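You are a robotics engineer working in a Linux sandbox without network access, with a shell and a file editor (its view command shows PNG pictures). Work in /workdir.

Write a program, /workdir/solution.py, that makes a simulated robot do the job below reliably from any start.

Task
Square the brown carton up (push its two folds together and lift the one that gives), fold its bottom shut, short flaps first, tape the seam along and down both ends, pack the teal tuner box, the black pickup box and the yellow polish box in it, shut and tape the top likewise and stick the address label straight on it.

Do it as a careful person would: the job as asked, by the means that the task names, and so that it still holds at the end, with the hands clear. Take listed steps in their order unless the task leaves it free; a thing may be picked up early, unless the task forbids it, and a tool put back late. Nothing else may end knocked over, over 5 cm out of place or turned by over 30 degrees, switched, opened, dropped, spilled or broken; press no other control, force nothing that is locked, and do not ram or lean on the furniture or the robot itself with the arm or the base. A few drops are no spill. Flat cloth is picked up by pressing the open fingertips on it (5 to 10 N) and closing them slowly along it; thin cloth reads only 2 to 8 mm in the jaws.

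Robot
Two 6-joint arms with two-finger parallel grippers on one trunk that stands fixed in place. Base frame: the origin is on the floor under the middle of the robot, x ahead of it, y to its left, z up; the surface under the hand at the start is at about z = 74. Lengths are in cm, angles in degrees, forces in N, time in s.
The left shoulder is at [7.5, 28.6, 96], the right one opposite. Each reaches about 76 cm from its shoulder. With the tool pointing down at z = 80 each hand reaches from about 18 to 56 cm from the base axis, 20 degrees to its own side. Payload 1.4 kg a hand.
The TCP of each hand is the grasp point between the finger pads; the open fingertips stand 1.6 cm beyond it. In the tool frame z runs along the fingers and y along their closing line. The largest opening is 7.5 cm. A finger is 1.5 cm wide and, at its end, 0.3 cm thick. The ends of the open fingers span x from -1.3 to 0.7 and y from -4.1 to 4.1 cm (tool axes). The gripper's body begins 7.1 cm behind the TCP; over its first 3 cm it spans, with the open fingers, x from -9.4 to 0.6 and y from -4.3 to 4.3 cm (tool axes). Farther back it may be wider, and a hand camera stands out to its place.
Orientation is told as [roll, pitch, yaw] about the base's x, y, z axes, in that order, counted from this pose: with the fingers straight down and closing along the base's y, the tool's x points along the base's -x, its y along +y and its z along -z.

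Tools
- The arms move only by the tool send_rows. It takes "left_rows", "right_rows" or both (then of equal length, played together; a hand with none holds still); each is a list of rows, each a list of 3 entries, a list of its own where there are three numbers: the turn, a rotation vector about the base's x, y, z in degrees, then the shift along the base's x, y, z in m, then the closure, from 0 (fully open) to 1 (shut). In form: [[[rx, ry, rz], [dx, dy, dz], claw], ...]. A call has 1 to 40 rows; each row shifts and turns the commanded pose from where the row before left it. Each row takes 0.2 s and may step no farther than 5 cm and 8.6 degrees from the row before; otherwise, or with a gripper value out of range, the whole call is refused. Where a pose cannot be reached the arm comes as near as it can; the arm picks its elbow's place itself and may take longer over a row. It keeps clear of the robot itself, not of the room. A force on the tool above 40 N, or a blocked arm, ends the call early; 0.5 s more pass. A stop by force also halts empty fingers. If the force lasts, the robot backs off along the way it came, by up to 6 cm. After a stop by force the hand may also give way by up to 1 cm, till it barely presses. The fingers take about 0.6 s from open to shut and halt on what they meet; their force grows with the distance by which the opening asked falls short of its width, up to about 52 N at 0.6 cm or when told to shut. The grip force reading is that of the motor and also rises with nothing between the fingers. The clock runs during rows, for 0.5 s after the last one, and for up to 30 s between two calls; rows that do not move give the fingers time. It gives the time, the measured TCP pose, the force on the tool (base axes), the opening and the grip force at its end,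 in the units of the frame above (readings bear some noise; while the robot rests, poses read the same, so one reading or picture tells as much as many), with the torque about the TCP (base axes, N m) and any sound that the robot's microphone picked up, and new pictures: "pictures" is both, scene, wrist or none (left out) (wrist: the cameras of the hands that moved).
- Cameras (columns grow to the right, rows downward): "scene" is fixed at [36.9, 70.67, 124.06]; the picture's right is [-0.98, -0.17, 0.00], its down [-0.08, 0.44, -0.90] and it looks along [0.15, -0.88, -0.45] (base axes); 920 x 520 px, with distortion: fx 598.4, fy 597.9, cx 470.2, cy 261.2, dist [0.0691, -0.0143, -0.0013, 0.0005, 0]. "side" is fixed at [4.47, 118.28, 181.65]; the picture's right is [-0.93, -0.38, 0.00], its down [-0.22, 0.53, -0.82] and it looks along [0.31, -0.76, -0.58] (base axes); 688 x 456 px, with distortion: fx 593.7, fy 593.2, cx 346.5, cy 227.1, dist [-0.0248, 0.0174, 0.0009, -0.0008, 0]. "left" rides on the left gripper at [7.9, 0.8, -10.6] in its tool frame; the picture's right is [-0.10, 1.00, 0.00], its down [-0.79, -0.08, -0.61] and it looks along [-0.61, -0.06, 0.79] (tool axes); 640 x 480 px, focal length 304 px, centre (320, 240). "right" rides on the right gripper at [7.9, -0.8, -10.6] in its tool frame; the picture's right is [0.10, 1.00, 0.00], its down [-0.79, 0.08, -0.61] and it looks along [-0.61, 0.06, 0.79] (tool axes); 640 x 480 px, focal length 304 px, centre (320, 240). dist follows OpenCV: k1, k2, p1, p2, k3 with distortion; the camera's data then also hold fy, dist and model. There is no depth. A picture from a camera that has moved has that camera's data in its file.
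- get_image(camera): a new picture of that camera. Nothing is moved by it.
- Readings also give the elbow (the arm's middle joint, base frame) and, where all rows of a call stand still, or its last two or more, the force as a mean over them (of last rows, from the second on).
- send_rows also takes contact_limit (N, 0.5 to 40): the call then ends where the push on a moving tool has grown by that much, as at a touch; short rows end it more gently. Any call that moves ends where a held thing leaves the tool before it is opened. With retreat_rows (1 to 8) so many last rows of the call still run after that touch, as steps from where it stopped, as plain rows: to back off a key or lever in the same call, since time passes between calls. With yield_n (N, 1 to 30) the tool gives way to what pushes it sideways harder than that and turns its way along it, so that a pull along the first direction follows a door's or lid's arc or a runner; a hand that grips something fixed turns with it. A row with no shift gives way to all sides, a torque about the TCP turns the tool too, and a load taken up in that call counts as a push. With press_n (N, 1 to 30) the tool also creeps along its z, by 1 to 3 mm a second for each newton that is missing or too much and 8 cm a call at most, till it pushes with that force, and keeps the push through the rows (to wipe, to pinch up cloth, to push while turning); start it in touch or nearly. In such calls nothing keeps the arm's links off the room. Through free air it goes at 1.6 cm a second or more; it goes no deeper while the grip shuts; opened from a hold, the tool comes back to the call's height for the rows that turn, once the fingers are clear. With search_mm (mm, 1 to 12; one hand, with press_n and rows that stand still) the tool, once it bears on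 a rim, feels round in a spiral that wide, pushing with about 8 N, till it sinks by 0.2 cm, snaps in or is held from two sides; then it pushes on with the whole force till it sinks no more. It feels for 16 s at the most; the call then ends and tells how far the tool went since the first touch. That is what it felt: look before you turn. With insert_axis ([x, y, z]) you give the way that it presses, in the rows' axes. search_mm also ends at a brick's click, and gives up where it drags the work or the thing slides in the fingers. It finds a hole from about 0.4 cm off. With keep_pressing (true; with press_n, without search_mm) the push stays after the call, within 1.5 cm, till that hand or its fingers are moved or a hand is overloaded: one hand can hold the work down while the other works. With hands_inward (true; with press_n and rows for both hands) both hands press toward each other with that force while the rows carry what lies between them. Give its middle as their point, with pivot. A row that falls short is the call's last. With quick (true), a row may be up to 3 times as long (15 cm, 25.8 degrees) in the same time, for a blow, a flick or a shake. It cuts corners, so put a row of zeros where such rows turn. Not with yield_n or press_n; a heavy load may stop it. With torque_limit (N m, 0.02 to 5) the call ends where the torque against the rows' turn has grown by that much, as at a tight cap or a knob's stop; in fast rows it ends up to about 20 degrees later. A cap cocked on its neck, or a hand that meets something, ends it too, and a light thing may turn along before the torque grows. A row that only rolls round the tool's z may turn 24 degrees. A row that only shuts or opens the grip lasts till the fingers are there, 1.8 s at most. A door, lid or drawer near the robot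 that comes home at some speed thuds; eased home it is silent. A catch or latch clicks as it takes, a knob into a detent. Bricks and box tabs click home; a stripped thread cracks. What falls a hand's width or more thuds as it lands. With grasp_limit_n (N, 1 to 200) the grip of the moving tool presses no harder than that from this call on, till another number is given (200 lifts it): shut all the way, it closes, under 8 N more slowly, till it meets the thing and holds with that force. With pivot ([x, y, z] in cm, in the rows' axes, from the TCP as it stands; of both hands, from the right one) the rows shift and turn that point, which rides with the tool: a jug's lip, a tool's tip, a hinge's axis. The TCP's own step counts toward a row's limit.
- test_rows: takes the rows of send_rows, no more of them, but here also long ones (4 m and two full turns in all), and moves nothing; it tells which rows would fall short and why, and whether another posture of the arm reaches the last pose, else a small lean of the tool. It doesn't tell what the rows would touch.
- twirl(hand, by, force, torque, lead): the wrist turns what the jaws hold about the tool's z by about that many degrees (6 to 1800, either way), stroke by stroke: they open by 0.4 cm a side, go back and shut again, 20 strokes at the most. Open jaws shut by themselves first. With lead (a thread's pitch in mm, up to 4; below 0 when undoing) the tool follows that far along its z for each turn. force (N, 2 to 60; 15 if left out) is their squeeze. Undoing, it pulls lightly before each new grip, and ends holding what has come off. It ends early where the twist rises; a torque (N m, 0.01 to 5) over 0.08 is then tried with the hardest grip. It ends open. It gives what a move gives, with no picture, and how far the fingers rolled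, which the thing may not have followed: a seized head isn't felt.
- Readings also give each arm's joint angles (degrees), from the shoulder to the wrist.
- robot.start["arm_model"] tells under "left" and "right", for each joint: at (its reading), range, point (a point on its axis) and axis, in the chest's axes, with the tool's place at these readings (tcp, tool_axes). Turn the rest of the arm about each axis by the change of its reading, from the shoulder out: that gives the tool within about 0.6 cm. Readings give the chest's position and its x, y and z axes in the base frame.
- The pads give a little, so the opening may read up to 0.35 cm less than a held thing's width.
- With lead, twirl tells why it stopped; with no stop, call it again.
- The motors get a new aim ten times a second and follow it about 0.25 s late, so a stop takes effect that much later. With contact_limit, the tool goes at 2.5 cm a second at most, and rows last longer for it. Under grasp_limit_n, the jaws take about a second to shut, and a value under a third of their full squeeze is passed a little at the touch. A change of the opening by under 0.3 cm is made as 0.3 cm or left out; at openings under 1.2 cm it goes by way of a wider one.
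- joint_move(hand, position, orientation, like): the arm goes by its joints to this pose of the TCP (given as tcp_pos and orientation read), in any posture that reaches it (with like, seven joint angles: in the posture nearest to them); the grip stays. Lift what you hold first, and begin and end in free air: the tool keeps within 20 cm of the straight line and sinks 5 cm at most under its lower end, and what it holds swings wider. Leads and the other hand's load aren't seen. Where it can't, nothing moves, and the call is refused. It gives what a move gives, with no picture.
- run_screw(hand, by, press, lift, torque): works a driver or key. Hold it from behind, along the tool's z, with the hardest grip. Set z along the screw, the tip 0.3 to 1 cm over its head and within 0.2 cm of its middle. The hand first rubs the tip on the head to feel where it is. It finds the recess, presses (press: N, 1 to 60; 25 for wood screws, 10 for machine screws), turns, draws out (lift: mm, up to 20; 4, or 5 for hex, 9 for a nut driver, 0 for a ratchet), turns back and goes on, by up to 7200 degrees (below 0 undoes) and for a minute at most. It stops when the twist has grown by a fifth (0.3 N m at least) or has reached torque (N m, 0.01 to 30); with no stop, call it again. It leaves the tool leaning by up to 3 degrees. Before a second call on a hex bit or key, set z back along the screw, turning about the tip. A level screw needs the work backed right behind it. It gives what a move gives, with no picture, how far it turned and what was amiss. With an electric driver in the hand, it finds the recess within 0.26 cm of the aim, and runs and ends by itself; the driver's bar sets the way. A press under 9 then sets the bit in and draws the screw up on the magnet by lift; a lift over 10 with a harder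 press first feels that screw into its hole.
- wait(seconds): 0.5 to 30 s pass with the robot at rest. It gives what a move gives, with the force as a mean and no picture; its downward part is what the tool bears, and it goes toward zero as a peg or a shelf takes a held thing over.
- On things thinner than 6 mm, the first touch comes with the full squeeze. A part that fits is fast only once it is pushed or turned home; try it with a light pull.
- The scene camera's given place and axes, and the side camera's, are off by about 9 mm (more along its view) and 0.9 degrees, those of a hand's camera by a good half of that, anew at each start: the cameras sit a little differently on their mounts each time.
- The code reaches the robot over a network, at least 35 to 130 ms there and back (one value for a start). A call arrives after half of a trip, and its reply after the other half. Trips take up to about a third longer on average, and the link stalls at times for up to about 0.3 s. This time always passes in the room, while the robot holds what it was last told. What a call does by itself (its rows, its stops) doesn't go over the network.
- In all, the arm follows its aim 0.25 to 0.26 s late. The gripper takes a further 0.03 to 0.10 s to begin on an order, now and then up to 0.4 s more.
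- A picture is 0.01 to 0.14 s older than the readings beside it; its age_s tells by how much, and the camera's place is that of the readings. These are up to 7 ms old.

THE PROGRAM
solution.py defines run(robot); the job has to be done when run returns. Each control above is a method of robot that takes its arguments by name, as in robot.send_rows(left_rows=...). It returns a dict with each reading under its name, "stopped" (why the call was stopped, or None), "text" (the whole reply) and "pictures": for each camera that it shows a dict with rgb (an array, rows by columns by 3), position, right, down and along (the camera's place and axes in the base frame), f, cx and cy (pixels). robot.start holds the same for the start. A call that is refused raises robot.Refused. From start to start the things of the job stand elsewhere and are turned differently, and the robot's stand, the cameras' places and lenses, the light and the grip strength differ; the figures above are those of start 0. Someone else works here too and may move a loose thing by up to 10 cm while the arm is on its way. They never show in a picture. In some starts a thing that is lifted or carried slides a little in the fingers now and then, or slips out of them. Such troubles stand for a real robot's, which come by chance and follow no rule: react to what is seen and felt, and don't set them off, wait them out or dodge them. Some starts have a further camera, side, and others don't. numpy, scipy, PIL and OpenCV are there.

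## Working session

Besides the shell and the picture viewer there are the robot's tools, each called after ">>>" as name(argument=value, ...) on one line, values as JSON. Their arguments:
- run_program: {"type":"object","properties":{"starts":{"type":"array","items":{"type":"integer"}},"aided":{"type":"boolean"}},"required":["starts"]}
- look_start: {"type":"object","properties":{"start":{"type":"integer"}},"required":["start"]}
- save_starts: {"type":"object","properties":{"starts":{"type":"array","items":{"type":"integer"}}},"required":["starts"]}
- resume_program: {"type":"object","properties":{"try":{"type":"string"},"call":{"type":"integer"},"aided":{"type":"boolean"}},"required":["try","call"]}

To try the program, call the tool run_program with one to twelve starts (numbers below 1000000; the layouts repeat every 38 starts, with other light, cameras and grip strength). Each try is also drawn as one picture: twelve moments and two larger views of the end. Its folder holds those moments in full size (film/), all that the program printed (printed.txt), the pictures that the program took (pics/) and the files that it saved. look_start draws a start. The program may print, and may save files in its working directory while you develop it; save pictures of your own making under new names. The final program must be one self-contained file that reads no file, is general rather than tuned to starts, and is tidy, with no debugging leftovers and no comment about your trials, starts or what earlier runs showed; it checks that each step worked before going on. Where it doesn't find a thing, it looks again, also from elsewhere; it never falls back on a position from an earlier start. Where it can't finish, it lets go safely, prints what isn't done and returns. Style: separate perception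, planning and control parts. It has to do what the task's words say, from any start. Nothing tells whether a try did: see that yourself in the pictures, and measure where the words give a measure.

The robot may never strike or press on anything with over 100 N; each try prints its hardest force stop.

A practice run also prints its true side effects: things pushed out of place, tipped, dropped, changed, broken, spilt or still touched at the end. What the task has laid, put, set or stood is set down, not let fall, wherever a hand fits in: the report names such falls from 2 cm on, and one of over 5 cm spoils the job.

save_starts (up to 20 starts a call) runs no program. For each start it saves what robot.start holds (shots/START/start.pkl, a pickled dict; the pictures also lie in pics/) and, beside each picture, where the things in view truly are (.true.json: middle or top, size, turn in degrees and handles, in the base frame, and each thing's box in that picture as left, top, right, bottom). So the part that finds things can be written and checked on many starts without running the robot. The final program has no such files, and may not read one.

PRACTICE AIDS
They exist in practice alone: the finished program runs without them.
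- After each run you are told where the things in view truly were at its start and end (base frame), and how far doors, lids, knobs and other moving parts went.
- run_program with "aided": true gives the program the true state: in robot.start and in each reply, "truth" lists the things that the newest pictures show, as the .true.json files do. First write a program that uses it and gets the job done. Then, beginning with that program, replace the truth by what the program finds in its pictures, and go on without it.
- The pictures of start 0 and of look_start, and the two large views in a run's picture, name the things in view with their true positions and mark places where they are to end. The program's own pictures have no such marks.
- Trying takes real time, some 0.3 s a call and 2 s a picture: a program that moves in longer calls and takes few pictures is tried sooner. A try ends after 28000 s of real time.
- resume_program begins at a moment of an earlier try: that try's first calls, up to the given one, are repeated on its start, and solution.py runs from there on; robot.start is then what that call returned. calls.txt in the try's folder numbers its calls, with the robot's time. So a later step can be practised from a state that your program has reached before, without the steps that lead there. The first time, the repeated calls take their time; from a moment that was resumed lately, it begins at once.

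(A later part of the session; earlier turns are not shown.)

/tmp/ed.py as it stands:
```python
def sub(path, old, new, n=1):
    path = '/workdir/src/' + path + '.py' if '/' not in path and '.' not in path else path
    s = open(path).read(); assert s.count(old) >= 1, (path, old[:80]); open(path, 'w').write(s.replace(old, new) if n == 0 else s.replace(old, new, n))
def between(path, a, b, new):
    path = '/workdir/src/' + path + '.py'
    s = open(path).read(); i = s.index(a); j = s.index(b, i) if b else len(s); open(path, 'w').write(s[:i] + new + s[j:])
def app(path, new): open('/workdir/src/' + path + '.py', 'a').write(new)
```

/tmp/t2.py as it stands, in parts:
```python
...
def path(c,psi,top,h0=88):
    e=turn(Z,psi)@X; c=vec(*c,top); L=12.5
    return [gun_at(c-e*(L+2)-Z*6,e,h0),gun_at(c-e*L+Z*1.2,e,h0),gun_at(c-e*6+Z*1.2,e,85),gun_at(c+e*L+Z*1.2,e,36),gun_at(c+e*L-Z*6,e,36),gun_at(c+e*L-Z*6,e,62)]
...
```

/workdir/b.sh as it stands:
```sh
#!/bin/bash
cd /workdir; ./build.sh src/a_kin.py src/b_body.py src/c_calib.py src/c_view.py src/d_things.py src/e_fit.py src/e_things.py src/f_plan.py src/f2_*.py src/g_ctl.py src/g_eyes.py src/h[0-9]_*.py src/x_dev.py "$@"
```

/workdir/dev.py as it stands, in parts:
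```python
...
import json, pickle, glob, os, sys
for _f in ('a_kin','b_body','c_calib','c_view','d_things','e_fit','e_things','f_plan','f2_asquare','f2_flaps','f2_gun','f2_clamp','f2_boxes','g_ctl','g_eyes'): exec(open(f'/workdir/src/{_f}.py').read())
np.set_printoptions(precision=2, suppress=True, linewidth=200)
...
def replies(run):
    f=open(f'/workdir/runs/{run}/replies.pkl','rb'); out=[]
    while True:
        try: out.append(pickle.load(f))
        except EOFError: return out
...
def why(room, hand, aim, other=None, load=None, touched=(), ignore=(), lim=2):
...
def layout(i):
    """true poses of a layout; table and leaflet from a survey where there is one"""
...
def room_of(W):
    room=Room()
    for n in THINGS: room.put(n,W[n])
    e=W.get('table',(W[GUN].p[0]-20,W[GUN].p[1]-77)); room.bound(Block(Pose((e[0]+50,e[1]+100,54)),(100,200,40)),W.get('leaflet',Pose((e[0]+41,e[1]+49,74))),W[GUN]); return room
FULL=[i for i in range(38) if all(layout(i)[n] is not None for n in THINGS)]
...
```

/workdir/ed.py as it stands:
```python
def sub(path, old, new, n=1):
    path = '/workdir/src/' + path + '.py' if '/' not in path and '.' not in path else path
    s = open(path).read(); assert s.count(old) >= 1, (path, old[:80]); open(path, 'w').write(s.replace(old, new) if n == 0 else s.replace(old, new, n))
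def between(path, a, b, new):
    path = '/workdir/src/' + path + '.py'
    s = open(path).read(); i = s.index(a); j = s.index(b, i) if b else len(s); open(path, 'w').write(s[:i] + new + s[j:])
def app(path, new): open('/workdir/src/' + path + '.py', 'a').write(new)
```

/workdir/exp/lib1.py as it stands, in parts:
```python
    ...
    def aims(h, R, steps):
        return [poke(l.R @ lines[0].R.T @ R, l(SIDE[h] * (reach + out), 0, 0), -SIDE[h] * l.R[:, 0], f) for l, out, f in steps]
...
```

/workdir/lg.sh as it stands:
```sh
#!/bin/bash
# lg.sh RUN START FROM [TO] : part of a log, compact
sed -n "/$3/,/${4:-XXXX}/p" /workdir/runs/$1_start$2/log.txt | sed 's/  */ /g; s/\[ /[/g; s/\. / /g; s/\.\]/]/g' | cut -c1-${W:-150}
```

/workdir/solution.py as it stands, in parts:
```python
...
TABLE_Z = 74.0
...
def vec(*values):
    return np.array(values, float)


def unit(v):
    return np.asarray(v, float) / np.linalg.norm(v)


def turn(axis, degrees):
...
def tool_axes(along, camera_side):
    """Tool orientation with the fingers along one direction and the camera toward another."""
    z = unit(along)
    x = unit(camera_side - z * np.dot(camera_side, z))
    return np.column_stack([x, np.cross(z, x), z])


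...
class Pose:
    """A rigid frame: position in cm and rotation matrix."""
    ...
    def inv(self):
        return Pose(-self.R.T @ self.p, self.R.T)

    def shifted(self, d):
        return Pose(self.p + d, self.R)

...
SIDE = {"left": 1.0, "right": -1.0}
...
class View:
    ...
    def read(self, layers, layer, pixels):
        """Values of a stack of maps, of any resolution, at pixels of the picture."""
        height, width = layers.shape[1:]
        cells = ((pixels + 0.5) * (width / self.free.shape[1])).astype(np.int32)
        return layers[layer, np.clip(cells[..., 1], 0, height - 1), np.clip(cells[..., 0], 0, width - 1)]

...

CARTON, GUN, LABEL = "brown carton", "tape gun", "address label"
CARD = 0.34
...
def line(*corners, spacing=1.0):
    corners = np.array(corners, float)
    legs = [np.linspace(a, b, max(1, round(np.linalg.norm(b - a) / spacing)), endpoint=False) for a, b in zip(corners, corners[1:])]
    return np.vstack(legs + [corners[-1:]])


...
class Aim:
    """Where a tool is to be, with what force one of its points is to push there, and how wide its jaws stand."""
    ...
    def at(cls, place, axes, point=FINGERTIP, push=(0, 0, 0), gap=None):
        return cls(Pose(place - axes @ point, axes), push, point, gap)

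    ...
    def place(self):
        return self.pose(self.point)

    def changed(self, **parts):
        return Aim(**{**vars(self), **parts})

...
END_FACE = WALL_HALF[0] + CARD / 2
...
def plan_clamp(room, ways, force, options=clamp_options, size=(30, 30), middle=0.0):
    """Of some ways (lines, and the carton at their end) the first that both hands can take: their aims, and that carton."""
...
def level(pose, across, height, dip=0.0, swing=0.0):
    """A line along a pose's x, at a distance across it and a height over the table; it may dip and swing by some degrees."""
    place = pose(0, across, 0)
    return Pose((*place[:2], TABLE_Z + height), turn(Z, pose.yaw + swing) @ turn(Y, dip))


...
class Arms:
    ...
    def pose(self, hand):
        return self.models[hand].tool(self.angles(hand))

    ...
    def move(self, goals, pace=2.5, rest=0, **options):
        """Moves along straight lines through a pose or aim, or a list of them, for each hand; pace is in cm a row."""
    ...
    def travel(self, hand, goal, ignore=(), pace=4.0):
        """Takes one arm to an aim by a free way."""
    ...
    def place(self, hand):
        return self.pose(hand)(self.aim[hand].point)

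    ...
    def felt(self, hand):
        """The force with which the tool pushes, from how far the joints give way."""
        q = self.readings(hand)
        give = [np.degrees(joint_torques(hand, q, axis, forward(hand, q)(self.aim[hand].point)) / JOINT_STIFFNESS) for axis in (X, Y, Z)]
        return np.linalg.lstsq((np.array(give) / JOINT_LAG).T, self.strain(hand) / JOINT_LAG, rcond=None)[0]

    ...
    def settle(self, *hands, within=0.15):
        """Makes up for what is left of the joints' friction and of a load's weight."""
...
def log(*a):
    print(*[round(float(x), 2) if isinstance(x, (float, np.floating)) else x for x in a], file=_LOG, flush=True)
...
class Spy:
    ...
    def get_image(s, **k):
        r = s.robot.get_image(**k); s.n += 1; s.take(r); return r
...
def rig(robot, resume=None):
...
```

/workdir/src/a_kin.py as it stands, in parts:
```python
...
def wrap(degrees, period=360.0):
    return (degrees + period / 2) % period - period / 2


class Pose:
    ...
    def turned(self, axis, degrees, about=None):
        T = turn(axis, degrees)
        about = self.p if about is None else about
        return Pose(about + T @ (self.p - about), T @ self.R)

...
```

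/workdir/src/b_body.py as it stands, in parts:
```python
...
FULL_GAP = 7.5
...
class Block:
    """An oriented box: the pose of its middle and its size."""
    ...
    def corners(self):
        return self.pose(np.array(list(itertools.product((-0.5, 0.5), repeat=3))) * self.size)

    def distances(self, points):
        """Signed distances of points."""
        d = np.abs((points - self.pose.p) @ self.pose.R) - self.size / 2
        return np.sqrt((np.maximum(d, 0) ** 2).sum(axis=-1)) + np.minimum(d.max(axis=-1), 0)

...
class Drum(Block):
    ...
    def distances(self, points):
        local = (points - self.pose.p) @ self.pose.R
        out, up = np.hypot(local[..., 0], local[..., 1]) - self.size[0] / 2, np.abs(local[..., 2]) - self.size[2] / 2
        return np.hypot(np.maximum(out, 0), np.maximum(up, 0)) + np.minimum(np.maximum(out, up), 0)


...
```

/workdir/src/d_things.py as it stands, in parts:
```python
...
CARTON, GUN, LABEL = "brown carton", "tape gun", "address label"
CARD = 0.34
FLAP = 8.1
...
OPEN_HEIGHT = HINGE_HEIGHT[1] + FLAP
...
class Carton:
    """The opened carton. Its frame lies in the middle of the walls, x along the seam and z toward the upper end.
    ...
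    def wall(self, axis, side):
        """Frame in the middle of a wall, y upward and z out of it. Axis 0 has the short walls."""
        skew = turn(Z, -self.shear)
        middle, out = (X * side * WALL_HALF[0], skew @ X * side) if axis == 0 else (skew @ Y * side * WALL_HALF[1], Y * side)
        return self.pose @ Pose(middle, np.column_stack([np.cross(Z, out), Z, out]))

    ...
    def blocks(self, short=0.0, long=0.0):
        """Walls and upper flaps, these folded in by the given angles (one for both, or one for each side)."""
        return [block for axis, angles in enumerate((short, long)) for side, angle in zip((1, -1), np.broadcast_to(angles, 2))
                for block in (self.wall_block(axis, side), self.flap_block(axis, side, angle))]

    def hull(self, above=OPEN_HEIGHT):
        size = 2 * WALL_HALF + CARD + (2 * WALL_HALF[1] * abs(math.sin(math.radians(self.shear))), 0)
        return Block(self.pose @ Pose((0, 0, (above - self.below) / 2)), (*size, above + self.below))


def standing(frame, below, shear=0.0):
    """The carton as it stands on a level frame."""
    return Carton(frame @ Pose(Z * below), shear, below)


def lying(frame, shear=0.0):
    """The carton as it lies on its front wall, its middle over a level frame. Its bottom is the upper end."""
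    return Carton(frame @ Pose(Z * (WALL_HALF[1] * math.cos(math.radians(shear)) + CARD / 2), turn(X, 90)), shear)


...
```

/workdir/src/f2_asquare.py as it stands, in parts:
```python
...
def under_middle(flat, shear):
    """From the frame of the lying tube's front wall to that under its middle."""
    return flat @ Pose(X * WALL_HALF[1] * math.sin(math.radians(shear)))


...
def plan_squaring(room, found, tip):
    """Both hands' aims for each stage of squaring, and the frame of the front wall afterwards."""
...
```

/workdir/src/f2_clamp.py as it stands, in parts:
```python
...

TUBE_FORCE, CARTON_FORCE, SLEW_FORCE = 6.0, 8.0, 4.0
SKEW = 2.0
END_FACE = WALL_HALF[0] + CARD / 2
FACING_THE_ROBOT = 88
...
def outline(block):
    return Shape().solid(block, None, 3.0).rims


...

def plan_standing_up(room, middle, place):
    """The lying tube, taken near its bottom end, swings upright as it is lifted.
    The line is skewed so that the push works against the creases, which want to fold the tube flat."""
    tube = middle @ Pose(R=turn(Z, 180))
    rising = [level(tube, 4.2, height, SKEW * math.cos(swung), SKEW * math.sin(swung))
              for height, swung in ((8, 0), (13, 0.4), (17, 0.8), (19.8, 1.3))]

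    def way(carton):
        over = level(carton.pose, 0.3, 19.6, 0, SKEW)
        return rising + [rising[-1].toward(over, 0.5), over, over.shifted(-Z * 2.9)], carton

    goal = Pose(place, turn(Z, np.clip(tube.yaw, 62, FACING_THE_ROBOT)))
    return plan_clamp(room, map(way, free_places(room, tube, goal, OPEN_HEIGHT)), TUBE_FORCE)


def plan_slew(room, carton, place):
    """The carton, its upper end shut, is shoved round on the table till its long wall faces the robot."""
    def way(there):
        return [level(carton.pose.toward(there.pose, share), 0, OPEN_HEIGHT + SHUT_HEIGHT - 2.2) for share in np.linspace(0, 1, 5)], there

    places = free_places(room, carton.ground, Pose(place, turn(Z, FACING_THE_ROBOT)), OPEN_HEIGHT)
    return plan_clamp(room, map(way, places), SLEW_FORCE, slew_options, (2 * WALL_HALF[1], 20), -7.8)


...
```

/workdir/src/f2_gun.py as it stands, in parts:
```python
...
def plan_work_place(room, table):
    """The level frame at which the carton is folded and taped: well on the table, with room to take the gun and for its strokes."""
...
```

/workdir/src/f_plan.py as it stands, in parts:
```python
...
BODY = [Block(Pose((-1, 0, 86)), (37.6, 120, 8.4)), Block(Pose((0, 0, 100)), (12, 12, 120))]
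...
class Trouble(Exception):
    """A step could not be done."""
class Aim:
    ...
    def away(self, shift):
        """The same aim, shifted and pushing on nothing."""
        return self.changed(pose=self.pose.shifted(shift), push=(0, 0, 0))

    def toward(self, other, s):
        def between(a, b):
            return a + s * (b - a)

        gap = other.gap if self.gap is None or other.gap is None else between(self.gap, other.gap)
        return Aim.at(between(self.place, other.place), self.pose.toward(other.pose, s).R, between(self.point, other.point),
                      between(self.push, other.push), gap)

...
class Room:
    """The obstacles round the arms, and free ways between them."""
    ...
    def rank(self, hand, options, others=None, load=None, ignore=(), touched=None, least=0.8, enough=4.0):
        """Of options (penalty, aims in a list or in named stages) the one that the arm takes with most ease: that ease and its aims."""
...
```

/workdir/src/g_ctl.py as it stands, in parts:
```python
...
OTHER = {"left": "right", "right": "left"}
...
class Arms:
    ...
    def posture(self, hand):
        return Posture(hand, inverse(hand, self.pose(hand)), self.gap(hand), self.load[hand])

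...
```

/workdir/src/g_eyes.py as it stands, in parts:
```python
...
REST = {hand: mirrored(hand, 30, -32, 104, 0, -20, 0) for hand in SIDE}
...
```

```bash
cd /workdir && W=170 ./lg.sh 075 6 71 84; python3 exp/clampsee.py 075_start6:71:86
```

```text
== stand_up from call 71 cpu 22
 clamp [7 0 7] [6 0 8] -> [43.5 -1 ] 88 cpu 1.39
#72 t137 l [41.9 14.7 80.9] F4 g0.0 w 85.1 
#73 t140 r [42.5 -13.6 81.6] F2 g0.0 w 85.1 
#74 t142 l [41.8 13.2 80.9] F3 g0.0 r [42.5 -11.9 81.6] F6 g0.0 w 85.1 
#75 t143 l [41.9 12.3 81.3] F4 g0.0 r [42.5 -11.3 81.8] F4 g0.0 w 84.3 
72 [46.4  0.6 82.3] tilt 0 roll 0 wall 85 [ 2.1 -0.7  4.1] [-2.3 18.5  6.2] housing 8.9 -2.2 
73 [46.4  0.6 82.3] tilt 0 roll 0 wall 85 [ 2.1 -0.7  4.1] [ 2.1 -0.   4.3] housing 8.9 8.2 
74 [46.4  0.6 82.3] tilt 0 roll 0 wall 85 [ 0.5 -0.7  4.2] [ 0.5 -0.   4.3] housing 7.3 6.6 
75 [46.5  0.5 82.3] tilt 0 roll 0 wall 84 [-0.2 -0.2  4.3] [-0.3  0.2  4.3] housing 6.8 5.9 
76 [46.2  1.3 82.3] tilt 0 roll 0 wall 84 [-0.3  9.   4.4] [-0.9  9.4  4.1] housing 12.8 11.4 
77 [46.2  1.3 82.3] tilt 0 roll 0 wall 84 [-0.9 12.3  3.7] [-0.5 12.2  3.8] housing 3.3 2.7 
78 [46.2  1.3 82.3] tilt 0 roll 0 wall 84 [-2.   9.4  3. ] [0.5 9.1 3.7] housing 10.8 11.9 
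79 [46.3  0.6 82.2] tilt 0 roll 0 wall 80 [2.4 8.6 2.7] [2.1 8.9 3.6] housing 15.2 13.4 
80 [46.3  0.6 82.2] tilt 0 roll 0 wall 80 [ 4.5 18.   6.3] [2.1 8.9 3.6] housing 9.5 13.4 
82 [46.3  0.6 82.2] tilt 0 roll 0 wall 80 [ 4.5 18.   6.3] [-2.7 18.1  7. ] housing 9.5 -2.5 
84 [46.3  0.6 82.2] tilt 0 roll 0 wall 80 [ 2.4 -0.6  4.3] [-2.7 18.1  7. ] housing 9.6 -2.5 
85 [46.3  0.6 82.2] tilt 0 roll 0 wall 80 [ 2.4 -0.6  4.3] [1.7 0.4 4.2] housing 9.6 7.3 
86 [46.3  0.6 82.2] tilt 0 roll 0 wall 80 [ 0.8 -0.6  4.4] [0.1 0.3 4.3] housing 8.1 5.7 
```

```bash
cd /workdir && cat > exp/e44.py <<'EOF'
def full_carton(T):
    ws=sorted((t for k,t in T.items() if k.endswith('wall')),key=lambda t:-t['n']); w=ws[0]; ang=180-w['now'] if 'back' in w['name'] else w['now']
    a=math.radians(ang); u=vec(math.cos(a),math.sin(a))*16.33
    loc={'back':u,'left':vec(-11.17,0)+u/2,'right':vec(11.17,0)+u/2}[w['name'].split()[2]]
    ez=unit(w['axis']); d=np.array(w['centre'])-T['brown carton']['centre']; d=unit(d-ez*(d@ez))
    ex=turn(ez,-math.degrees(math.atan2(loc[1],loc[0])))@d; R=np.column_stack([ex,np.cross(ez,ex),ez])
    return Pose(np.array(T['brown carton']['centre'])+R@vec(*u/2,0),R),ang
def contact(spy, arms, tag):
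    K, ang = full_carton(spy.truth); K = K.shifted(spy.offset); a = math.radians(ang); out = []
    for h in SIDE:
        p = K.inv()(arms.place(h)); s = p[1] / math.sin(a)
        out.append(vec((p[0] - s * math.cos(a)) * -SIDE[h] * math.sin(a) - 11.34 * math.sin(a), s, p[2]))
    log("C", tag, "tilt", round(math.degrees(math.asin(K.R[2, 2])), 1), "roll", round(math.degrees(math.asin(K.R[2, 0])), 1), "wall", round(ang, 1), *out,
        "felt", *[K.R.T @ arms.felt(h) for h in SIDE])
    return K
def run(robot):
    spy, job = rig(robot, "075_start6/stand_up"); arms = job.arms; spy.get_image(camera="scene")
    for lean0, askew0 in ((38, 0), (46, 0), (28, 0), (38, 18), (38, -18)):
        K, ang = full_carton(spy.truth); K = K.shifted(spy.offset)
        tube = Pose((*K.p[:2], TABLE_Z), turn(Z, K.yaw + 180))
        def options(hand, stations):
            inward = -SIDE[hand] * X
            for side in range(-90, 91, 15):
                axes = turn(Y, -SIDE[hand] * lean0) @ tool_axes(inward, Z) @ turn(X, askew0)
                corner = vec(0.7, 0.25 * np.sign(askew0), 1.6)
                yield 0, [Aim.at(line(-inward * (END_FACE + out)), line.R @ turn(X, side) @ axes, corner, line.R @ inward * force, 0.0) for line, out, force, share in stations]
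        try: aims, _ = plan_clamp(job.room, [([level(tube, 4.2, h, 1.5) for h in (8, 10.5)], None)], 1.0, options)
        except Trouble: log("no room", lean0, askew0); continue
        log("FACING", *[np.round(10 * unit(a[3].push) @ a[3].pose.R) for a in aims.values()])
        for hand in SIDE: arms.travel(hand, aims[hand][0])
        for F in (4, 7, 10):
            arms.move({h: aims[h][1] for h in SIDE}, 1.2); arms.settle(*SIDE)
            arms.move({h: [aims[h][2], aims[h][3].changed(push=aims[h][3].push * F)] for h in SIDE}, 0.4); contact(spy, arms, f"F{F} on")
            arms.move({h: aims[h][4].changed(push=aims[h][4].push * F) for h in SIDE}, 1.0); contact(spy, arms, f"F{F} up")
            arms.move({h: aims[h][3].changed(push=aims[h][3].push * F) for h in SIDE}, 1.0)
            arms.move({h: [aims[h][2], aims[h][1]] for h in SIDE}, 0.7)
        arms.move({h: aims[h][0] for h in SIDE}, 0.7)
EOF
./b.sh exp/e44.py && python3 -c "import ast;ast.parse(open('/workdir/solution.py').read())"
```

```text
(no output)
```

>>> resume_program(try="runs/075_start6", call=71, aided=true)

```text
start 6: the program ran to its end; ended at 216 s after 62 calls; force stops 0; side effects: none; picture: runs/076_start6/film.png
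truly, at the start (base frame, cm): brown carton middle [45.8, 9.6, 74.2], turned -83.0 degrees; teal tuner box middle [44.3, -23.6, 76.0], turned -79.0 degrees; brown carton inside top [41.3, 9.0, 82.3], turned -83.0 degrees; black pickup box middle [35.3, -26.2, 75.7], turned 91.0 degrees; yellow polish box middle [56.2, -25.9, 75.7], turned 113.0 degrees; address label middle [69.1, -29.3, 81.5], turned -78.0 degrees; brown carton front bottom flap middle [36.7, 8.5, 74.2], turned to 0.0 degrees (shut 90.0, open 0.0); brown carton left bottom flap middle [36.7, 11.5, 74.8], turned to 0.0 degrees (shut 90.0, open 0.0); brown carton back bottom flap middle [38.5, -7.4, 75.1], turned to 0.0 degrees (shut 90.0, open 0.0); brown carton right bottom flap middle [39.3, -10.3, 74.5], turned to -0.0 degrees (shut 90.0, open 0.0); brown carton left wall middle [45.4, 12.5, 74.8], turned to 2.0 degrees (shut 90.0, open 0.0); brown carton back wall middle [47.6, -6.3, 75.1], turned to 178.0 degrees (shut 90.0, open 0.0); brown carton left top flap middle [54.1, 13.5, 74.8], turned to 0.0 degrees (shut 90.0, open 0.0); brown carton front top flap middle [54.8, 10.6, 74.2], turned to 0.0 degrees (shut 90.0, open 0.0); brown carton back top flap middle [56.7, -5.3, 75.1], turned to 0.0 degrees (shut 90.0, open 0.0); red tape gun middle [49.6, 30.9, 76.9], turned 2.0 degrees
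truly, at the end (base frame, cm): brown carton middle [46.1, 4.9, 74.2], turned -94.0 degrees; teal tuner box middle [44.3, -23.6, 76.0], turned -79.0 degrees; brown carton inside top [41.6, 5.2, 82.3], turned -94.0 degrees; black pickup box middle [35.3, -26.2, 75.7], turned 91.0 degrees; yellow polish box middle [56.2, -25.9, 75.7], turned 113.0 degrees; address label middle [69.1, -29.3, 81.5], turned -78.0 degrees; brown carton right wall middle [45.1, -10.5, 81.0], turned to 57.8 degrees (shut 90.0, open 0.0); brown carton left wall middle [46.5, 11.8, 81.2], turned to 57.8 degrees (shut 90.0, open 0.0); brown carton left bottom flap middle [37.8, 12.3, 81.2], turned to 0.0 degrees (shut 90.0, open 0.0); brown carton right bottom flap middle [36.4, -9.9, 81.0], turned to -0.0 degrees (shut 90.0, open 0.0); brown carton right top flap middle [53.8, -11.0, 81.0], turned to -0.0 degrees (shut 90.0, open 0.0); brown carton back wall middle [45.5, -3.6, 88.1], turned to 122.2 degrees (shut 90.0, open 0.0); brown carton left top flap middle [55.2, 11.2, 81.2], turned to 1.2 degrees (shut 90.0, open 0.0); brown carton back bottom flap middle [36.4, -3.0, 88.1], turned to 0.0 degrees (shut 90.0, open 0.0); brown carton front bottom flap middle [37.0, 5.5, 74.2], turned to 1.0 degrees (shut 90.0, open 0.0); brown carton back top flap middle [54.7, -4.2, 88.2], turned to -1.0 degrees (shut 90.0, open 0.0)
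truly, parts that move: brown carton front bottom flap turns from 90 (shut) to 0 (open) degrees: 0 at the start, 0 to 1.3 on the way, 1 at the end; brown carton left bottom flap turns from 90 (shut) to 0 (open) degrees: 0 at the start, 0 to 0 on the way, 0 at the end; brown carton back bottom flap turns from 90 (shut) to 0 (open) degrees: 0 at the start, 0 to 0 on the way, 0 at the end; brown carton right bottom flap turns from 90 (shut) to 0 (open) degrees: -0 at the start, -0 to -0 on the way, -0 at the end; brown carton left wall turns from 90 (shut) to 0 (open) degrees: 2 at the start, 2 to 135.1 on the way, 57.8 at the end; brown carton back wall turns from 90 (shut) to 0 (open) degrees: 178 at the start, 45 to 178 on the way, 122.2 at the end; brown carton left top flap turns from 90 (shut) to 0 (open) degrees: 0 at the start, 0 to 5.5 on the way, 1.2 at the end; brown carton front top flap turns from 90 (shut) to 0 (open) degrees: 0 at the start, 0 to 0.9 on the way, 0.9 at the end
```

```bash
cd /workdir && grep -v "^#" runs/076_start6/log.txt | cut -c1-200
```

```text
FACING [6. 0. 8.] [6. 0. 8.]
C F4 on tilt 0.0 roll 0.3 wall 84.1 [-0.1 -0.5  4.1] [-0.3  0.3  4. ] felt [1.7 0.3 0.8] [-2.2  0.3  0.8]
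C F4 up tilt 0.0 roll -0.1 wall 85.0 [-0.   2.   4.3] [-0.3  2.7  4.1] felt [1.7 0.4 0.5] [-0.8  0.9  0.8]
C F7 on tilt 0.0 roll 0.1 wall 83.0 [-0.1 -0.2  4. ] [-0.3  0.2  4.1] felt [ 4.4 -0.5  1.3] [-8.4 -1.3 -0.3]
C F7 up tilt 0.0 roll 1.3 wall 83.0 [-0.1  2.4  4.1] [-0.3  2.1  4. ] felt [ 3.  -0.3  0.9] [-6.  -0.2 -0.3]
C F10 on tilt 0.0 roll 7.7 wall 71.1 [-0.   0.4  4.3] [-0.3 -2.3  3.7] felt [ 2.5 -0.5  0.8] [-2.8  1.5  0.2]
C F10 up tilt 0.0 roll 8.0 wall 70.5 [0.1 3.1 4.3] [-0.3  0.1  3.8] felt [ 2.5 -0.6  0.8] [-3.3  1.2 -0.3]
FACING [ 7. -0.  7.] [7. 0. 7.]
C F4 on tilt 0.0 roll 0.6 wall 67.7 [0.1 0.5 4.2] [-0.3  0.3  4.7] felt [ 4.5 -1.3 -0.2] [-2.8  0.8 -0.2]
C F4 up tilt 0.0 roll 1.7 wall 70.0 [0.  2.8 4.2] [-0.2  2.3  4. ] felt [ 4.  -1.1 -0.6] [-0.8  1.3  0.7]
C F7 on tilt 0.0 roll 4.0 wall 63.9 [0.2 0.8 4.2] [-0.5 -0.7  5. ] felt [ 5.2 -1.8  0.2] [-0.4  1.3  1.5]
C F7 up tilt 0.0 roll 5.5 wall 65.2 [0.  3.1 4.5] [-0.3  1.2  5. ] felt [ 3.  -0.5 -0.2] [-1.8  0.8  0. ]
C F10 on tilt 0.0 roll 6.5 wall 59.2 [0.1 1.4 4.2] [-0.4 -1.5  5.1] felt [ 3.1 -0.6  0.9] [-0.3  2.1  0.9]
C F10 up tilt 0.0 roll 8.1 wall 59.3 [0.2 3.8 4.2] [-0.4  0.6  5.1] felt [2.2 0.  1. ] [-3.   1.1 -0.7]
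no room 28 0
FACING [6. 2. 7.] [6. 2. 7.]
C F4 on tilt 0.0 roll 0.2 wall 63.7 [0.1 0.4 4.3] [-0.3  0.8  4.5] felt [ 2.2  0.9 -0.1] [-5.4 -0.6 -0.6]
C F4 up tilt 0.0 roll 0.6 wall 70.3 [0.1 2.9 3.9] [-0.4  2.8  4. ] felt [ 3.8 -1.  -0.1] [-4.2 -0.6 -0.7]
C F7 on tilt 0.0 roll -0.1 wall 66.3 [0.1 0.9 3.8] [-0.5  0.7  3.9] felt [ 6.4 -2.2  0.4] [-6.3 -0.2 -0.2]
C F7 up tilt 0.0 roll 4.3 wall 65.7 [0.1 3.2 3.7] [-0.3  1.6  3.6] felt [ 1.7 -0.4  0.1] [-6.1  0.2 -1.2]
C F10 on tilt 0.0 roll 2.8 wall 63.1 [0.1 1.1 3.7] [-0.4 -0.4  3.6] felt [ 7.3 -2.1  0.5] [-6.6 -0.1 -0.1]
C F10 up tilt 0.0 roll 6.9 wall 62.5 [0.1 3.7 3.5] [-0.3  0.7  3.3] felt [ 2.4 -0.4  0.4] [-4.3  0.7 -0.6]
no room 38 -18
```

```bash
cd /workdir && cat > /tmp/p.py <<'EOF'
from ed import *
between('f2_clamp', 'def plan_standing_up(', 'def plan_slew(', '''def rearing(tube, angle):
    """The lying tube, tipped up about the edge of its far end."""
    edge = tube.wall(1, -1)(0, -OPEN_HEIGHT, CARD / 2)
    return Carton(tube.pose.turned(tube.pose.R[:, 0], -angle, edge), tube.shear)


def righting(start, end):
    """The tube on its way from one pose to another, its lowest corner a little over the table."""
    for share in (0.2, 0.4, 0.6, 0.8, 1.0):
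        carton = Carton(start.pose.toward(end.pose, share), start.shear)
        yield Carton(carton.pose.shifted(Z * (TABLE_Z + 2.2 - carton.hull().corners()[:, 2].min())), start.shear)


def rearing_options(tube, end):
    """Ways to hook the lower finger under the lying tube's uppermost flap, close the jaws on the flap as it rises into
    line with them, and set the tube on its end."""
    for slope in (25, 35, 45):
        hooked = [(rearing(tube, slope * share), slope * (1 - share)) for share in (0, 0.15, 0.4, 0.7, 1)]
        carried = list(righting(hooked[-1][0], end))
        for camera, tilt, along in itertools.product((1, -1), (0, -15, 15, -30), (0, -3, 3)):
            def aim(carton, askew=0, gap=0.0, slack=0.0):
                flap = carton.flap(1, 1, 0)
                axes = flap.R @ turn(X, askew) @ turn(Z, tilt * camera) @ tool_axes(-Y, X * camera)
                lower = -np.sign(axes[:, 1] @ flap.R[:, 2])
                return Aim.at(flap(along, FLAP, -CARD / 2), axes, vec(0, lower * (max(gap, CARD) / 2 - slack), 1.6 - BITE), gap=gap)

            about, down = aim(tube, slope, FULL_GAP, 2.0), aim(end)
            yield slope / 50 + abs(tilt) / 40 + abs(along) / 8, {
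                "near": [about.away(-about.pose.R[:, 2] * 5)], "about": [about],
                "hook": [aim(carton, askew, BITE * math.tan(math.radians(askew)) + 0.6) for carton, askew in hooked],
                "carry": [aim(carton) for carton in carried], "down": [down], "off": [down.changed(gap=4.0).away(-down.pose.R[:, 2] * 5)]}


def plan_standing_up(room, tube, goal):
    """A hand, its aims that set the lying tube on its top end as near to a level frame as they can, and the carton there."""
    ends = itertools.product((0, 180, 25, 155, 50, 130, 90), (0, -3, -6), (0, -4, 4))
    best, plan = -math.inf, None
    for cost, spin, back, aside in sorted((abs(wrap(spin, 180)) / 60 - back / 8 + abs(aside) / 8, spin, back, aside) for spin, back, aside in ends):
        end = standing(goal.shifted((back, aside, 0)) @ Pose(R=turn(Z, spin - 180)), OPEN_HEIGHT, tube.shear)
        if best > 1.2 - cost or abs(wrap(end.pose.yaw - tube.pose.yaw)) > 110:
            continue
        space = room.space(np.vstack([outline(carton.hull()) for carton in (*righting(rearing(tube, 35), end), end)]), [CARTON])
        for hand in SIDE:
            ease, stages = room.rank(hand, rearing_options(tube, end), REST[OTHER[hand]].posture(OTHER[hand]), ignore=[CARTON], enough=1.6)
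            if min(ease, space + 0.5) - cost > best:
                best, plan = min(ease, space + 0.5) - cost, (hand, stages, end)
    if plan is None:
        raise Trouble("the hands have no room to stand it up")
    return plan


''')
sub('f2_clamp', 'SKEW = 2.0\n', 'BITE = 2.8\n')
sub('f2_clamp', 'TUBE_FORCE, CARTON_FORCE, SLEW_FORCE = 6.0, 8.0, 4.0', 'CARTON_FORCE, SLEW_FORCE = 8.0, 4.0')
EOF
python3 /tmp/p.py; grep -n "def plan_work_place" -A22 src/f2_gun.py
cat > exp/rear.py <<'EOF'
import sys,time; sys.path.insert(0,'/workdir')
from dev import *
np.set_printoptions(precision=0)
for i in FULL[int(sys.argv[1])::2]:
    W=layout(i); room=room_of(W); e=W.get('table',(W[GUN].p[0]-20,W[GUN].p[1]-77)); table=Block(Pose((e[0]+50,e[1]+100,54)),(100,200,40))
    try:
        bench=plan_work_place(room,table); st,after=plan_squaring(room,W[CARTON],0.9)
        tube=lying(under_middle(after,5),5); room.blocks[CARTON]=[tube.hull()]; t=time.process_time()
        hand,S,end=plan_standing_up(room,tube,bench); a=S['about'][0]
        print(i,tube.pose.p[:2],round(tube.pose.yaw+180),'bench',bench.p[:2],round(bench.yaw),hand,'->',end.pose.p[:2],round(end.pose.yaw%360),'z',a.pose.R[:,2]*10,'ease',round(min(room.ease(hand,x,ignore=[CARTON]) for x in sum(S.values(),[])),1),'cpu',round(time.process_time()-t,1),flush=True)
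    except Trouble as e: print(i,e,tube.pose.p[:2],round(tube.pose.yaw+180),flush=True)
EOF
export OMP_NUM_THREADS=1; (timeout 500 python3 exp/rear.py 0 > /tmp/r0.txt 2>&1 &) ; timeout 500 python3 exp/rear.py 1 > /tmp/r1.txt 2>&1; sleep 5; cat /tmp/r0.txt /tmp/r1.txt
```

```text
105:def plan_work_place(room, table):
106-    """The level frame at which the carton is folded and taped: well on the table, with room to take the gun and for its strokes."""
107-    def worth(frame):
108-        cartons = [standing(frame, below) for below in (OPEN_HEIGHT, SHUT_HEIGHT)]
109-        aims = [aim for carton in cartons for stroke in taping_strokes(carton).values() for aim in stroke]
110-        then = room.having(CARTON, [cartons[0].hull(SHUT_HEIGHT)])
111-        return min(min(room.clearance(aim.posture("left", gun_load(TAPING_GRASP)), ignore=(GUN, CARTON, "table")) for aim in aims),
112-                   room.space(outline(cartons[0].hull()), [CARTON]) - 1, -table.distances(frame.p - Z * 19) - 8.5,
113-                   max(park_worth(then, table, gun) for gun in PARKS) + 0.5, 2.0)
114-
115-    return max((Pose((x, y, TABLE_Z), turn(Z, heading)) for x, y, heading in WORK_PLACES), key=worth)
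1 [43. -8.] 113 bench [44. -1.] 38 right -> [44. -1.] 218 z [ 5.  7. -5.] ease 2.0 cpu 0.4
3 [50. -6.] 74 bench [44. -1.] 38 right -> [44. -1.] 218 z [ 9.  3. -4.] ease 3.5 cpu 0.5
7 [46. -7.] 90 bench [44. -1.] 38 right -> [44. -1.] 218 z [ 8.  5. -4.] ease 2.1 cpu 0.4
11 [42.  1.] 112 bench [44. -1.] 38 right -> [44. -1.] 218 z [ 5.  7. -5.] ease 1.9 cpu 0.3
14 [41. -3.] 65 bench [44. -1.] 38 right -> [44. -1.] 218 z [ 9.  2. -5.] ease 2.8 cpu 0.3
16 [46. -4.] 92 bench [44. -1.] 38 right -> [44. -1.] 218 z [ 8.  5. -4.] ease 2.9 cpu 0.3
23 [44. -1.] 72 bench [44. -1.] 38 right -> [44. -1.] 218 z [ 9.  2. -4.] ease 2.8 cpu 0.4
29 [50. -2.] 126 bench [44. -1.] 38 right -> [44. -1.] 218 z [ 3.  9. -4.] ease 2.6 cpu 0.3
31 [50. -1.] 106 bench [44. -1.] 38 right -> [44. -1.] 218 z [ 6.  7. -4.] ease 3.2 cpu 0.4
34 the hands have no room to stand it up [33.  1.] 93
37 [50. -5.] 74 bench [44. -1.] 38 right -> [44. -1.] 218 z [ 9.  3. -4.] ease 3.5 cpu 0.4
2 [48.  0.] 108 bench [44. -1.] 38 right -> [44. -1.] 218 z [ 6.  7. -4.] ease 2.9 cpu 0.5
6 [47.  0.] 97 bench [44. -1.] 38 right -> [44. -1.] 218 z [ 7.  6. -4.] ease 3.3 cpu 0.5
8 [ 47. -13.] 72 bench [44. -4.] 36 right -> [44. -4.] 216 z [ 9.  2. -4.] ease 3.4 cpu 0.5
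12 [46. -7.] 93 bench [44. -1.] 38 right -> [44. -1.] 218 z [ 7.  5. -5.] ease 3.2 cpu 0.5
15 [46.  1.] 90 bench [44. -1.] 38 right -> [44. -1.] 218 z [ 8.  5. -4.] ease 3.4 cpu 0.5
21 the hands have no room to stand it up [35. -4.] 97
28 [37. -4.] 87 bench [38.  2.] 43 right -> [38.  2.] 223 z [ 6.  5. -6.] ease 1.3 cpu 0.4
30 [44.  0.] 110 bench [44. -1.] 38 right -> [44. -1.] 218 z [ 6.  7. -4.] ease 1.5 cpu 0.5
33 [37.  0.] 89 bench [41.  5.] 39 right -> [41.  5.] 219 z [ 6.  5. -6.] ease 1.4 cpu 0.5
35 [46. -2.] 90 bench [44. -1.] 38 right -> [44. -1.] 218 z [ 8.  5. -4.] ease 3.3 cpu 0.5
```

```bash
cd /workdir && cat > /tmp/t.py <<'EOF'
import sys,time; sys.path.insert(0,'/workdir')
from dev import *
np.set_printoptions(precision=0)
for i in (21,34):
    W=layout(i); room=room_of(W); e=W.get('table'); table=Block(Pose((e[0]+50,e[1]+100,54)),(100,200,40))
    bench=plan_work_place(room,table); st,after=plan_squaring(room,W[CARTON],0.9)
    tube=lying(under_middle(after,5),5); print(i,tube.pose.p,W[CARTON].p,'leaflet',W['leaflet'].p,round(W['leaflet'].yaw),e)
    end=standing(bench@Pose(R=turn(Z,-180)),OPEN_HEIGHT,5)
    print('space',[round(room.space(outline(c.hull()),[CARTON]),1) for c in (tube,rearing(tube,10),rearing(tube,25),rearing(tube,45),*righting(rearing(tube,35),end),end)])
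    for hand in SIDE:
        res=[]
        for k,(c,S) in enumerate(rearing_options(tube,end)):
            E={n:round(min(room.ease(hand,a,ignore=[CARTON]) for a in A),1) for n,A in S.items()}
            res.append((min(E['near'],E['about'],E['hook']),k,E,S))
        for r in sorted(res,key=lambda r:-r[0])[:3]:
            a=r[3]['near'][0]; print(hand,r[1]//24,r[1]%24//12,r[1]%12//3,r[1]%3,r[2],why(room,hand,a,ignore=[CARTON]),[round(float((b.distances(a.posture(hand).outline[:,:3])-a.posture(hand).outline[:,3]).min()),1) for b in BODY])
EOF
OMP_NUM_THREADS=1 python3 /tmp/t.py
```

```text
21 [35. -4. 82.] [28.  3. 74.] leaflet [54.  5. 74.] -4 [ 18. -54.]
space [2.2, 3.3, 3.7, -0.5, 4.8, 4.7, 3.9, 3.3, 2.7, 1.8]
left 1 0 2 2 {'near': -7.5, 'about': -4.5, 'hook': -4.9, 'carry': -9.6, 'down': -8.5, 'off': -11.0} {'q': [87, 55, 54, 101, 140, 26]} [-0.1, -4.8]
left 2 0 2 0 {'near': -8.9, 'about': -5.2, 'hook': -8.2, 'carry': -9.8, 'down': -8.8, 'off': -11.3} {'q': [84, 64, 30, 108, 133, 16]} [0.4, -6.2]
left 0 0 2 2 {'near': -9.3, 'about': -6.1, 'hook': -6.1, 'carry': -9.6, 'down': -8.5, 'off': -11.0} {'q': [90, 61, 50, 110, 147, 39]} [-0.9, -6.2]
right 2 1 1 1 {'near': 0.2, 'about': -3.2, 'hook': 2.4, 'carry': 2.0, 'down': 3.3, 'off': -4.6} {} [0.6, -0.1]
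right 2 1 3 1 {'near': 1.9, 'about': -4.7, 'hook': 2.2, 'carry': 3.6, 'down': 3.7, 'off': 3.6} {} [0.7, 3.6]
right 2 1 3 0 {'near': 1.7, 'about': -5.1, 'hook': 2.0, 'carry': 3.6, 'down': 3.7, 'off': 3.6} {} [0.4, 2.2]
34 [33.  1. 82.] [27.  8. 74.] leaflet [56.  5. 74.] 6 [ 15. -45.]
space [1.2, 2.3, 3.7, 4.3, 7.3, 6.4, 5.6, 4.9, 4.4, 3.3]
left 0 0 2 1 {'near': -8.3, 'about': -5.1, 'hook': -5.6, 'carry': -8.1, 'down': -7.7, 'off': -9.6} {'q': [92, 57, 58, 104, 148, 38]} [-1.0, -6.1]
left 0 1 3 0 {'near': -9.8, 'about': -7.6, 'hook': -10.9, 'carry': -16.2, 'down': -7.5, 'off': -9.8} {'q': [95, 47, 80, 112, 135, -126]} [-1.0, -6.2]
left 0 1 3 1 {'near': -10.9, 'about': -8.6, 'hook': -10.6, 'carry': -17.0, 'down': -7.8, 'off': -10.1} {'q': [94, 54, 67, 118, 136, -127]} [-1.0, -7.1]
right 2 0 2 1 {'near': -11.7, 'about': -9.8, 'hook': -9.8, 'carry': -15.9, 'down': -15.9, 'off': -15.9} {'surrou0': (-1.2, 302), 'q': [81, -30, 152, 29, 128, 152]} [-0.2, 0.2]
right 2 0 2 0 {'near': -12.1, 'about': -10.3, 'hook': -10.4, 'carry': -16.1, 'down': -16.1, 'off': -16.0} {'q': [83, -21, 147, 26, 129, 154]} [-0.2, -0.6]
right 0 0 3 2 {'near': -9.2, 'about': -8.6, 'hook': -12.4, 'carry': -17.3, 'down': -16.5, 'off': -19.2} {'q': [96, 46, 81, 109, 139, -130]} [-1.1, -6.9]
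```

```bash
cd /workdir && cat > /tmp/t.py <<'EOF'
import sys,time; sys.path.insert(0,'/workdir')
from dev import *
room=Room(); y=float(sys.argv[1])
def opts(tube):
    for slope in (25,35,45,55):
        hooked = [(rearing(tube, slope * share), slope * (1 - share)) for share in (0, 0.4, 1)]
        for camera, tilt, along in itertools.product((1, -1), (0, -15, 15, -30,-45), (0, -3, 3,-6,6)):
            def aim(carton, askew=0, gap=0.0, slack=0.0):
                flap = carton.flap(1, 1, 0)
                axes = flap.R @ turn(X, askew) @ turn(Z, tilt * camera) @ tool_axes(-Y, X * camera)
                lower = -np.sign(axes[:, 1] @ flap.R[:, 2])
                return Aim.at(flap(along, FLAP, -CARD / 2), axes, vec(0, lower * (max(gap, CARD) / 2 - slack), 1.6 - BITE), gap=gap)
            about = aim(tube, slope, 6.0, 1.5)
            yield 0,[about.away(-about.pose.R[:, 2] * 4),about]+[aim(c,a,2.0) for c,a in hooked]+[about], (slope,camera,tilt,along)
print('y',y)
for x in (32,34,36,38):
    row=[]
    for heading in (60,75,90,105,120):
        tube=lying(Pose((x,y,74),turn(Z,heading-180)),5); O=list(opts(tube)); best=(-9,)
        for hand in SIDE:
            e,A=room.rank(hand,[(c,a) for c,a,k in O],enough=2.0,least=0)
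            if A and e>best[0]: best=(round(e,1),hand[0],*[k for c,a,k in O if a is A][0])
        row.append(' '.join(map(str,best)).ljust(22))
    print(x,*row)
EOF
export OMP_NUM_THREADS=1; python3 /tmp/t.py 1 & python3 /tmp/t.py -4 > /tmp/x.txt; wait; cat /tmp/x.txt
```

```text
y 1.0
32 2.0 l 45 -1 15 6       -9                     -9                     1.1 r 55 -1 -30 -6     2.0 r 45 1 0 -6       
34 2.0 l 45 1 -15 6       2.0 l 55 1 -15 6       -9                     2.0 r 55 -1 -15 -6     2.0 l 55 1 -15 0      
36 2.0 l 45 1 -15 3       2.0 l 45 1 -15 6       2.0 l 55 1 0 3         2.0 l 55 1 0 3         2.0 l 45 1 -30 -3     
38 2.0 l 35 1 0 6         2.0 l 45 1 0 3         2.0 l 45 1 0 0         2.0 l 45 1 0 3         2.0 l 35 1 -45 -6     
y -4.0
32 2.0 l 45 1 -45 6       -9                     -9                     1.0 r 55 -1 -30 -6     2.0 r 45 1 15 -6      
34 2.0 l 45 1 -15 6       2.0 l 55 1 -15 6       -9                     2.0 r 55 1 15 -6       2.0 l 55 1 -45 -6     
36 2.0 l 35 1 -30 6       2.0 l 45 1 -15 6       2.0 l 55 1 -15 3       2.0 l 55 1 -30 -3      2.0 l 55 1 -30 0      
38 2.0 l 35 1 0 6         2.0 l 35 1 -30 3       2.0 l 45 1 0 3         2.0 l 45 1 -30 -3      2.0 l 45 1 -45 -3     
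```

```bash
cd /workdir && W=150 ./lg.sh 075 21 56 72 | grep -v agree; python3 - <<'EOF'
import sys; sys.path.insert(0,'/workdir')
from dev import *
for s in (21,28):
  print(s,[(n,T['brown carton']['centre'][:2],T['brown carton']['yaw']) for n,r,T in replies(f'075_start{s}') if 55<n<68])
EOF
```

```text
#42 t56 r [32.7 -2.5 94.7] F2 g7.5 w 2.0 
#44 t57 r [34.5 0.1 106.7] F4 g7.5 w 2.0 
#46 t60 r [36.9 -23.7 88.6] F2 g7.5 w 2.0 
#48 t63 r [32.4 -28.4 104.5] F3 g7.5 w 2.0 
#50 t65 r [42.8 -22.3 104.8] F4 g7.5 w 2.0 
#52 t67 r [30.9 -31.9 102.6] F3 g7.5 w 2.0 
 note brown carton [28.2 2.7] -83 err [0 0] 0.5
 note tape gun [35.4 24.3] 1 err [-0.2 0.1] 0.6
 note address label [56.5 -40.6] 26 err [0.2 0.2] -0.2
 note teal tuner box [36.9 -33.6] 84 err [0.1 0.1] 0.4
 note black pickup box [22.6 -34.4] 97 err [0.2 0 ] 0.1
 note yellow polish box [44.7 -28 ] 97 err [0.1 0.1] -0.2
 offset [0.1 0.1 0 ] table [14 -54.2] [array([-0.3, 0.2, -0.3, 1.1, -0 , -4.5]), array([-0.4, 0.2, 0 , 1.6, -2.3, -2.8])]
 bench [38.5 2 ] 43 cpu 1.78
== square_up from call 52 cpu 19
#53 t88 l [29.8 14.9 82.3] F2 g0.0 w 2.0 
#54 t90 r [32.2 -21.1 83.3] F3 g7.5 w 2.0 
 note brown carton [28.2 2.7] -82 err [-0.1 -0 ] 0.7
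 note brown carton [28.2 2.7] -83 err [-0.1 -0 ] 0.5
#57 t92 l [29.6 14.7 74.7] F3 g0.0 r [32 -20.9 76.5] F2 g7.5 w 2.0 
#58 t93 r [32 -20.9 76.2] F3 g7.5 w 2.0 
#59 t97 l [34.8 13.7 74.9] F2 g0.0 r [37.5 -20.3 76.2] F4 g7.5 w 2.0 
#60 t100 l [34.7 13.7 74.7] F17 g0.0 r [37.4 -19.9 76.2] F8 g7.5 w 2.1 
#61 t106 l [34.6 14.4 74.6] F31 g0.0 r [37.2 -18 84 ] F15 g7.5 w 2.0 
 spread 37.4
 TRUE [33.1 -4.3 76.9] 95.1 up 90 wall 2.0 B [0, 0, 0, 0] T [0, 0, 0, 0]
 spread 37.4
 TRUE [33.1 -4.3 76.9] 95.1 up 90 wall 2.0 B [0, 0, 0, 0] T [0, 0, 0, 0]
#64 t109 r [37.7 -20.6 76.2] F3 g7.5 w 2.0 
#65 t110 l [34.4 13.9 75.1] F3 g0.0 w 2.0 
#66 t111 r [37.9 -20.6 76.1] F2 g7.5 w 2.0 
#67 t113 l [34.5 14 81.2] F2 g0.0 r [37.6 -20.6 82.1] F2 g7.5 w 2.0 
#68 t114 l [29.2 14.9 82.3] F3 g0.0 w 2.0 
#69 t116 r [31.9 -20.9 83.6] F3 g7.5 w 2.0 
#72 t118 l [23.8 11.4 90.6] F1 g0.0 w 2.0 
#145 t256 r [35.3 -17.7 92.6] F3 g7.5 w 66.9 
#146 t263 r [32.5 2.6 83.3] F4 g7.48 w 29.5 
#147 t268 r [34.8 -13.9 95.1] F2 g7.5 w 42.0 
#148 t271 l [27.7 7.9 102 ] F2 g0.0 w 42.0 
#150 t273 r [26.8 -12.7 100.9] F2 g7.5 w 42.0 
 TRUE [32.3 5.8 79.7] 85.4 up 90 wall 42.0 B [1, 0, 1, 0] T [1, 0, 0, 0]
#152 t276 l [30.9 31.9 102.9] F1 g0.0 w 42.0 
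#153 t278 r [30.2 -10.4 93 ] F1 g7.5 w 42.0 
#154 t285 r [30.3 8.7 83.3] F4 g7.5 w 32.3 
#155 t290 r [30.5 -7.5 95.1] F2 g7.5 w 44.6 
#156 t292 l [24.4 14.3 101.8] F2 g0.0 w 44.6 
#158 t294 r [23.8 -6.4 100.9] F1 g7.5 w 44.6 
 TRUE [32.3 6.6 80 ] 84.9 up 90 wall 44.6 B [1, 0, 1, 0] T [1, 0, 0, 0]
!! TROUBLE it does not stay square ['stand_up:2334', 'true_up:1983']
 TRUE [32.3 6.6 80 ] 84.9 up 90 wall 44.6 B [1, 0, 1, 0] T [1, 0, 0, 0]
21 [(57, [28.2, 2.7], -83.0), (58, [28.2, 2.7], -83.0), (59, [32.3, 2.7], -85.0), (60, [32.3, 2.7], -85.0), (61, [32.3, 3.6], -85.0), (64, [32.3, 3.3], -85.0), (65, [32.1, 3.0], -85.0), (66, [32.1, 3.0], -85.0), (67, [32.1, 3.0], -85.0)]
28 [(57, [37.8, 4.4], -93.0), (58, [37.8, 4.4], -93.0), (59, [37.4, 4.8], -92.0), (60, [37.6, 5.9], -91.0), (62, [35.7, -4.8], -92.0), (63, [35.7, -4.8], -92.0), (64, [36.1, -4.4], -92.0), (65, [36.1, -4.5], -92.0), (66, [36.1, -4.5], -92.0)]
```

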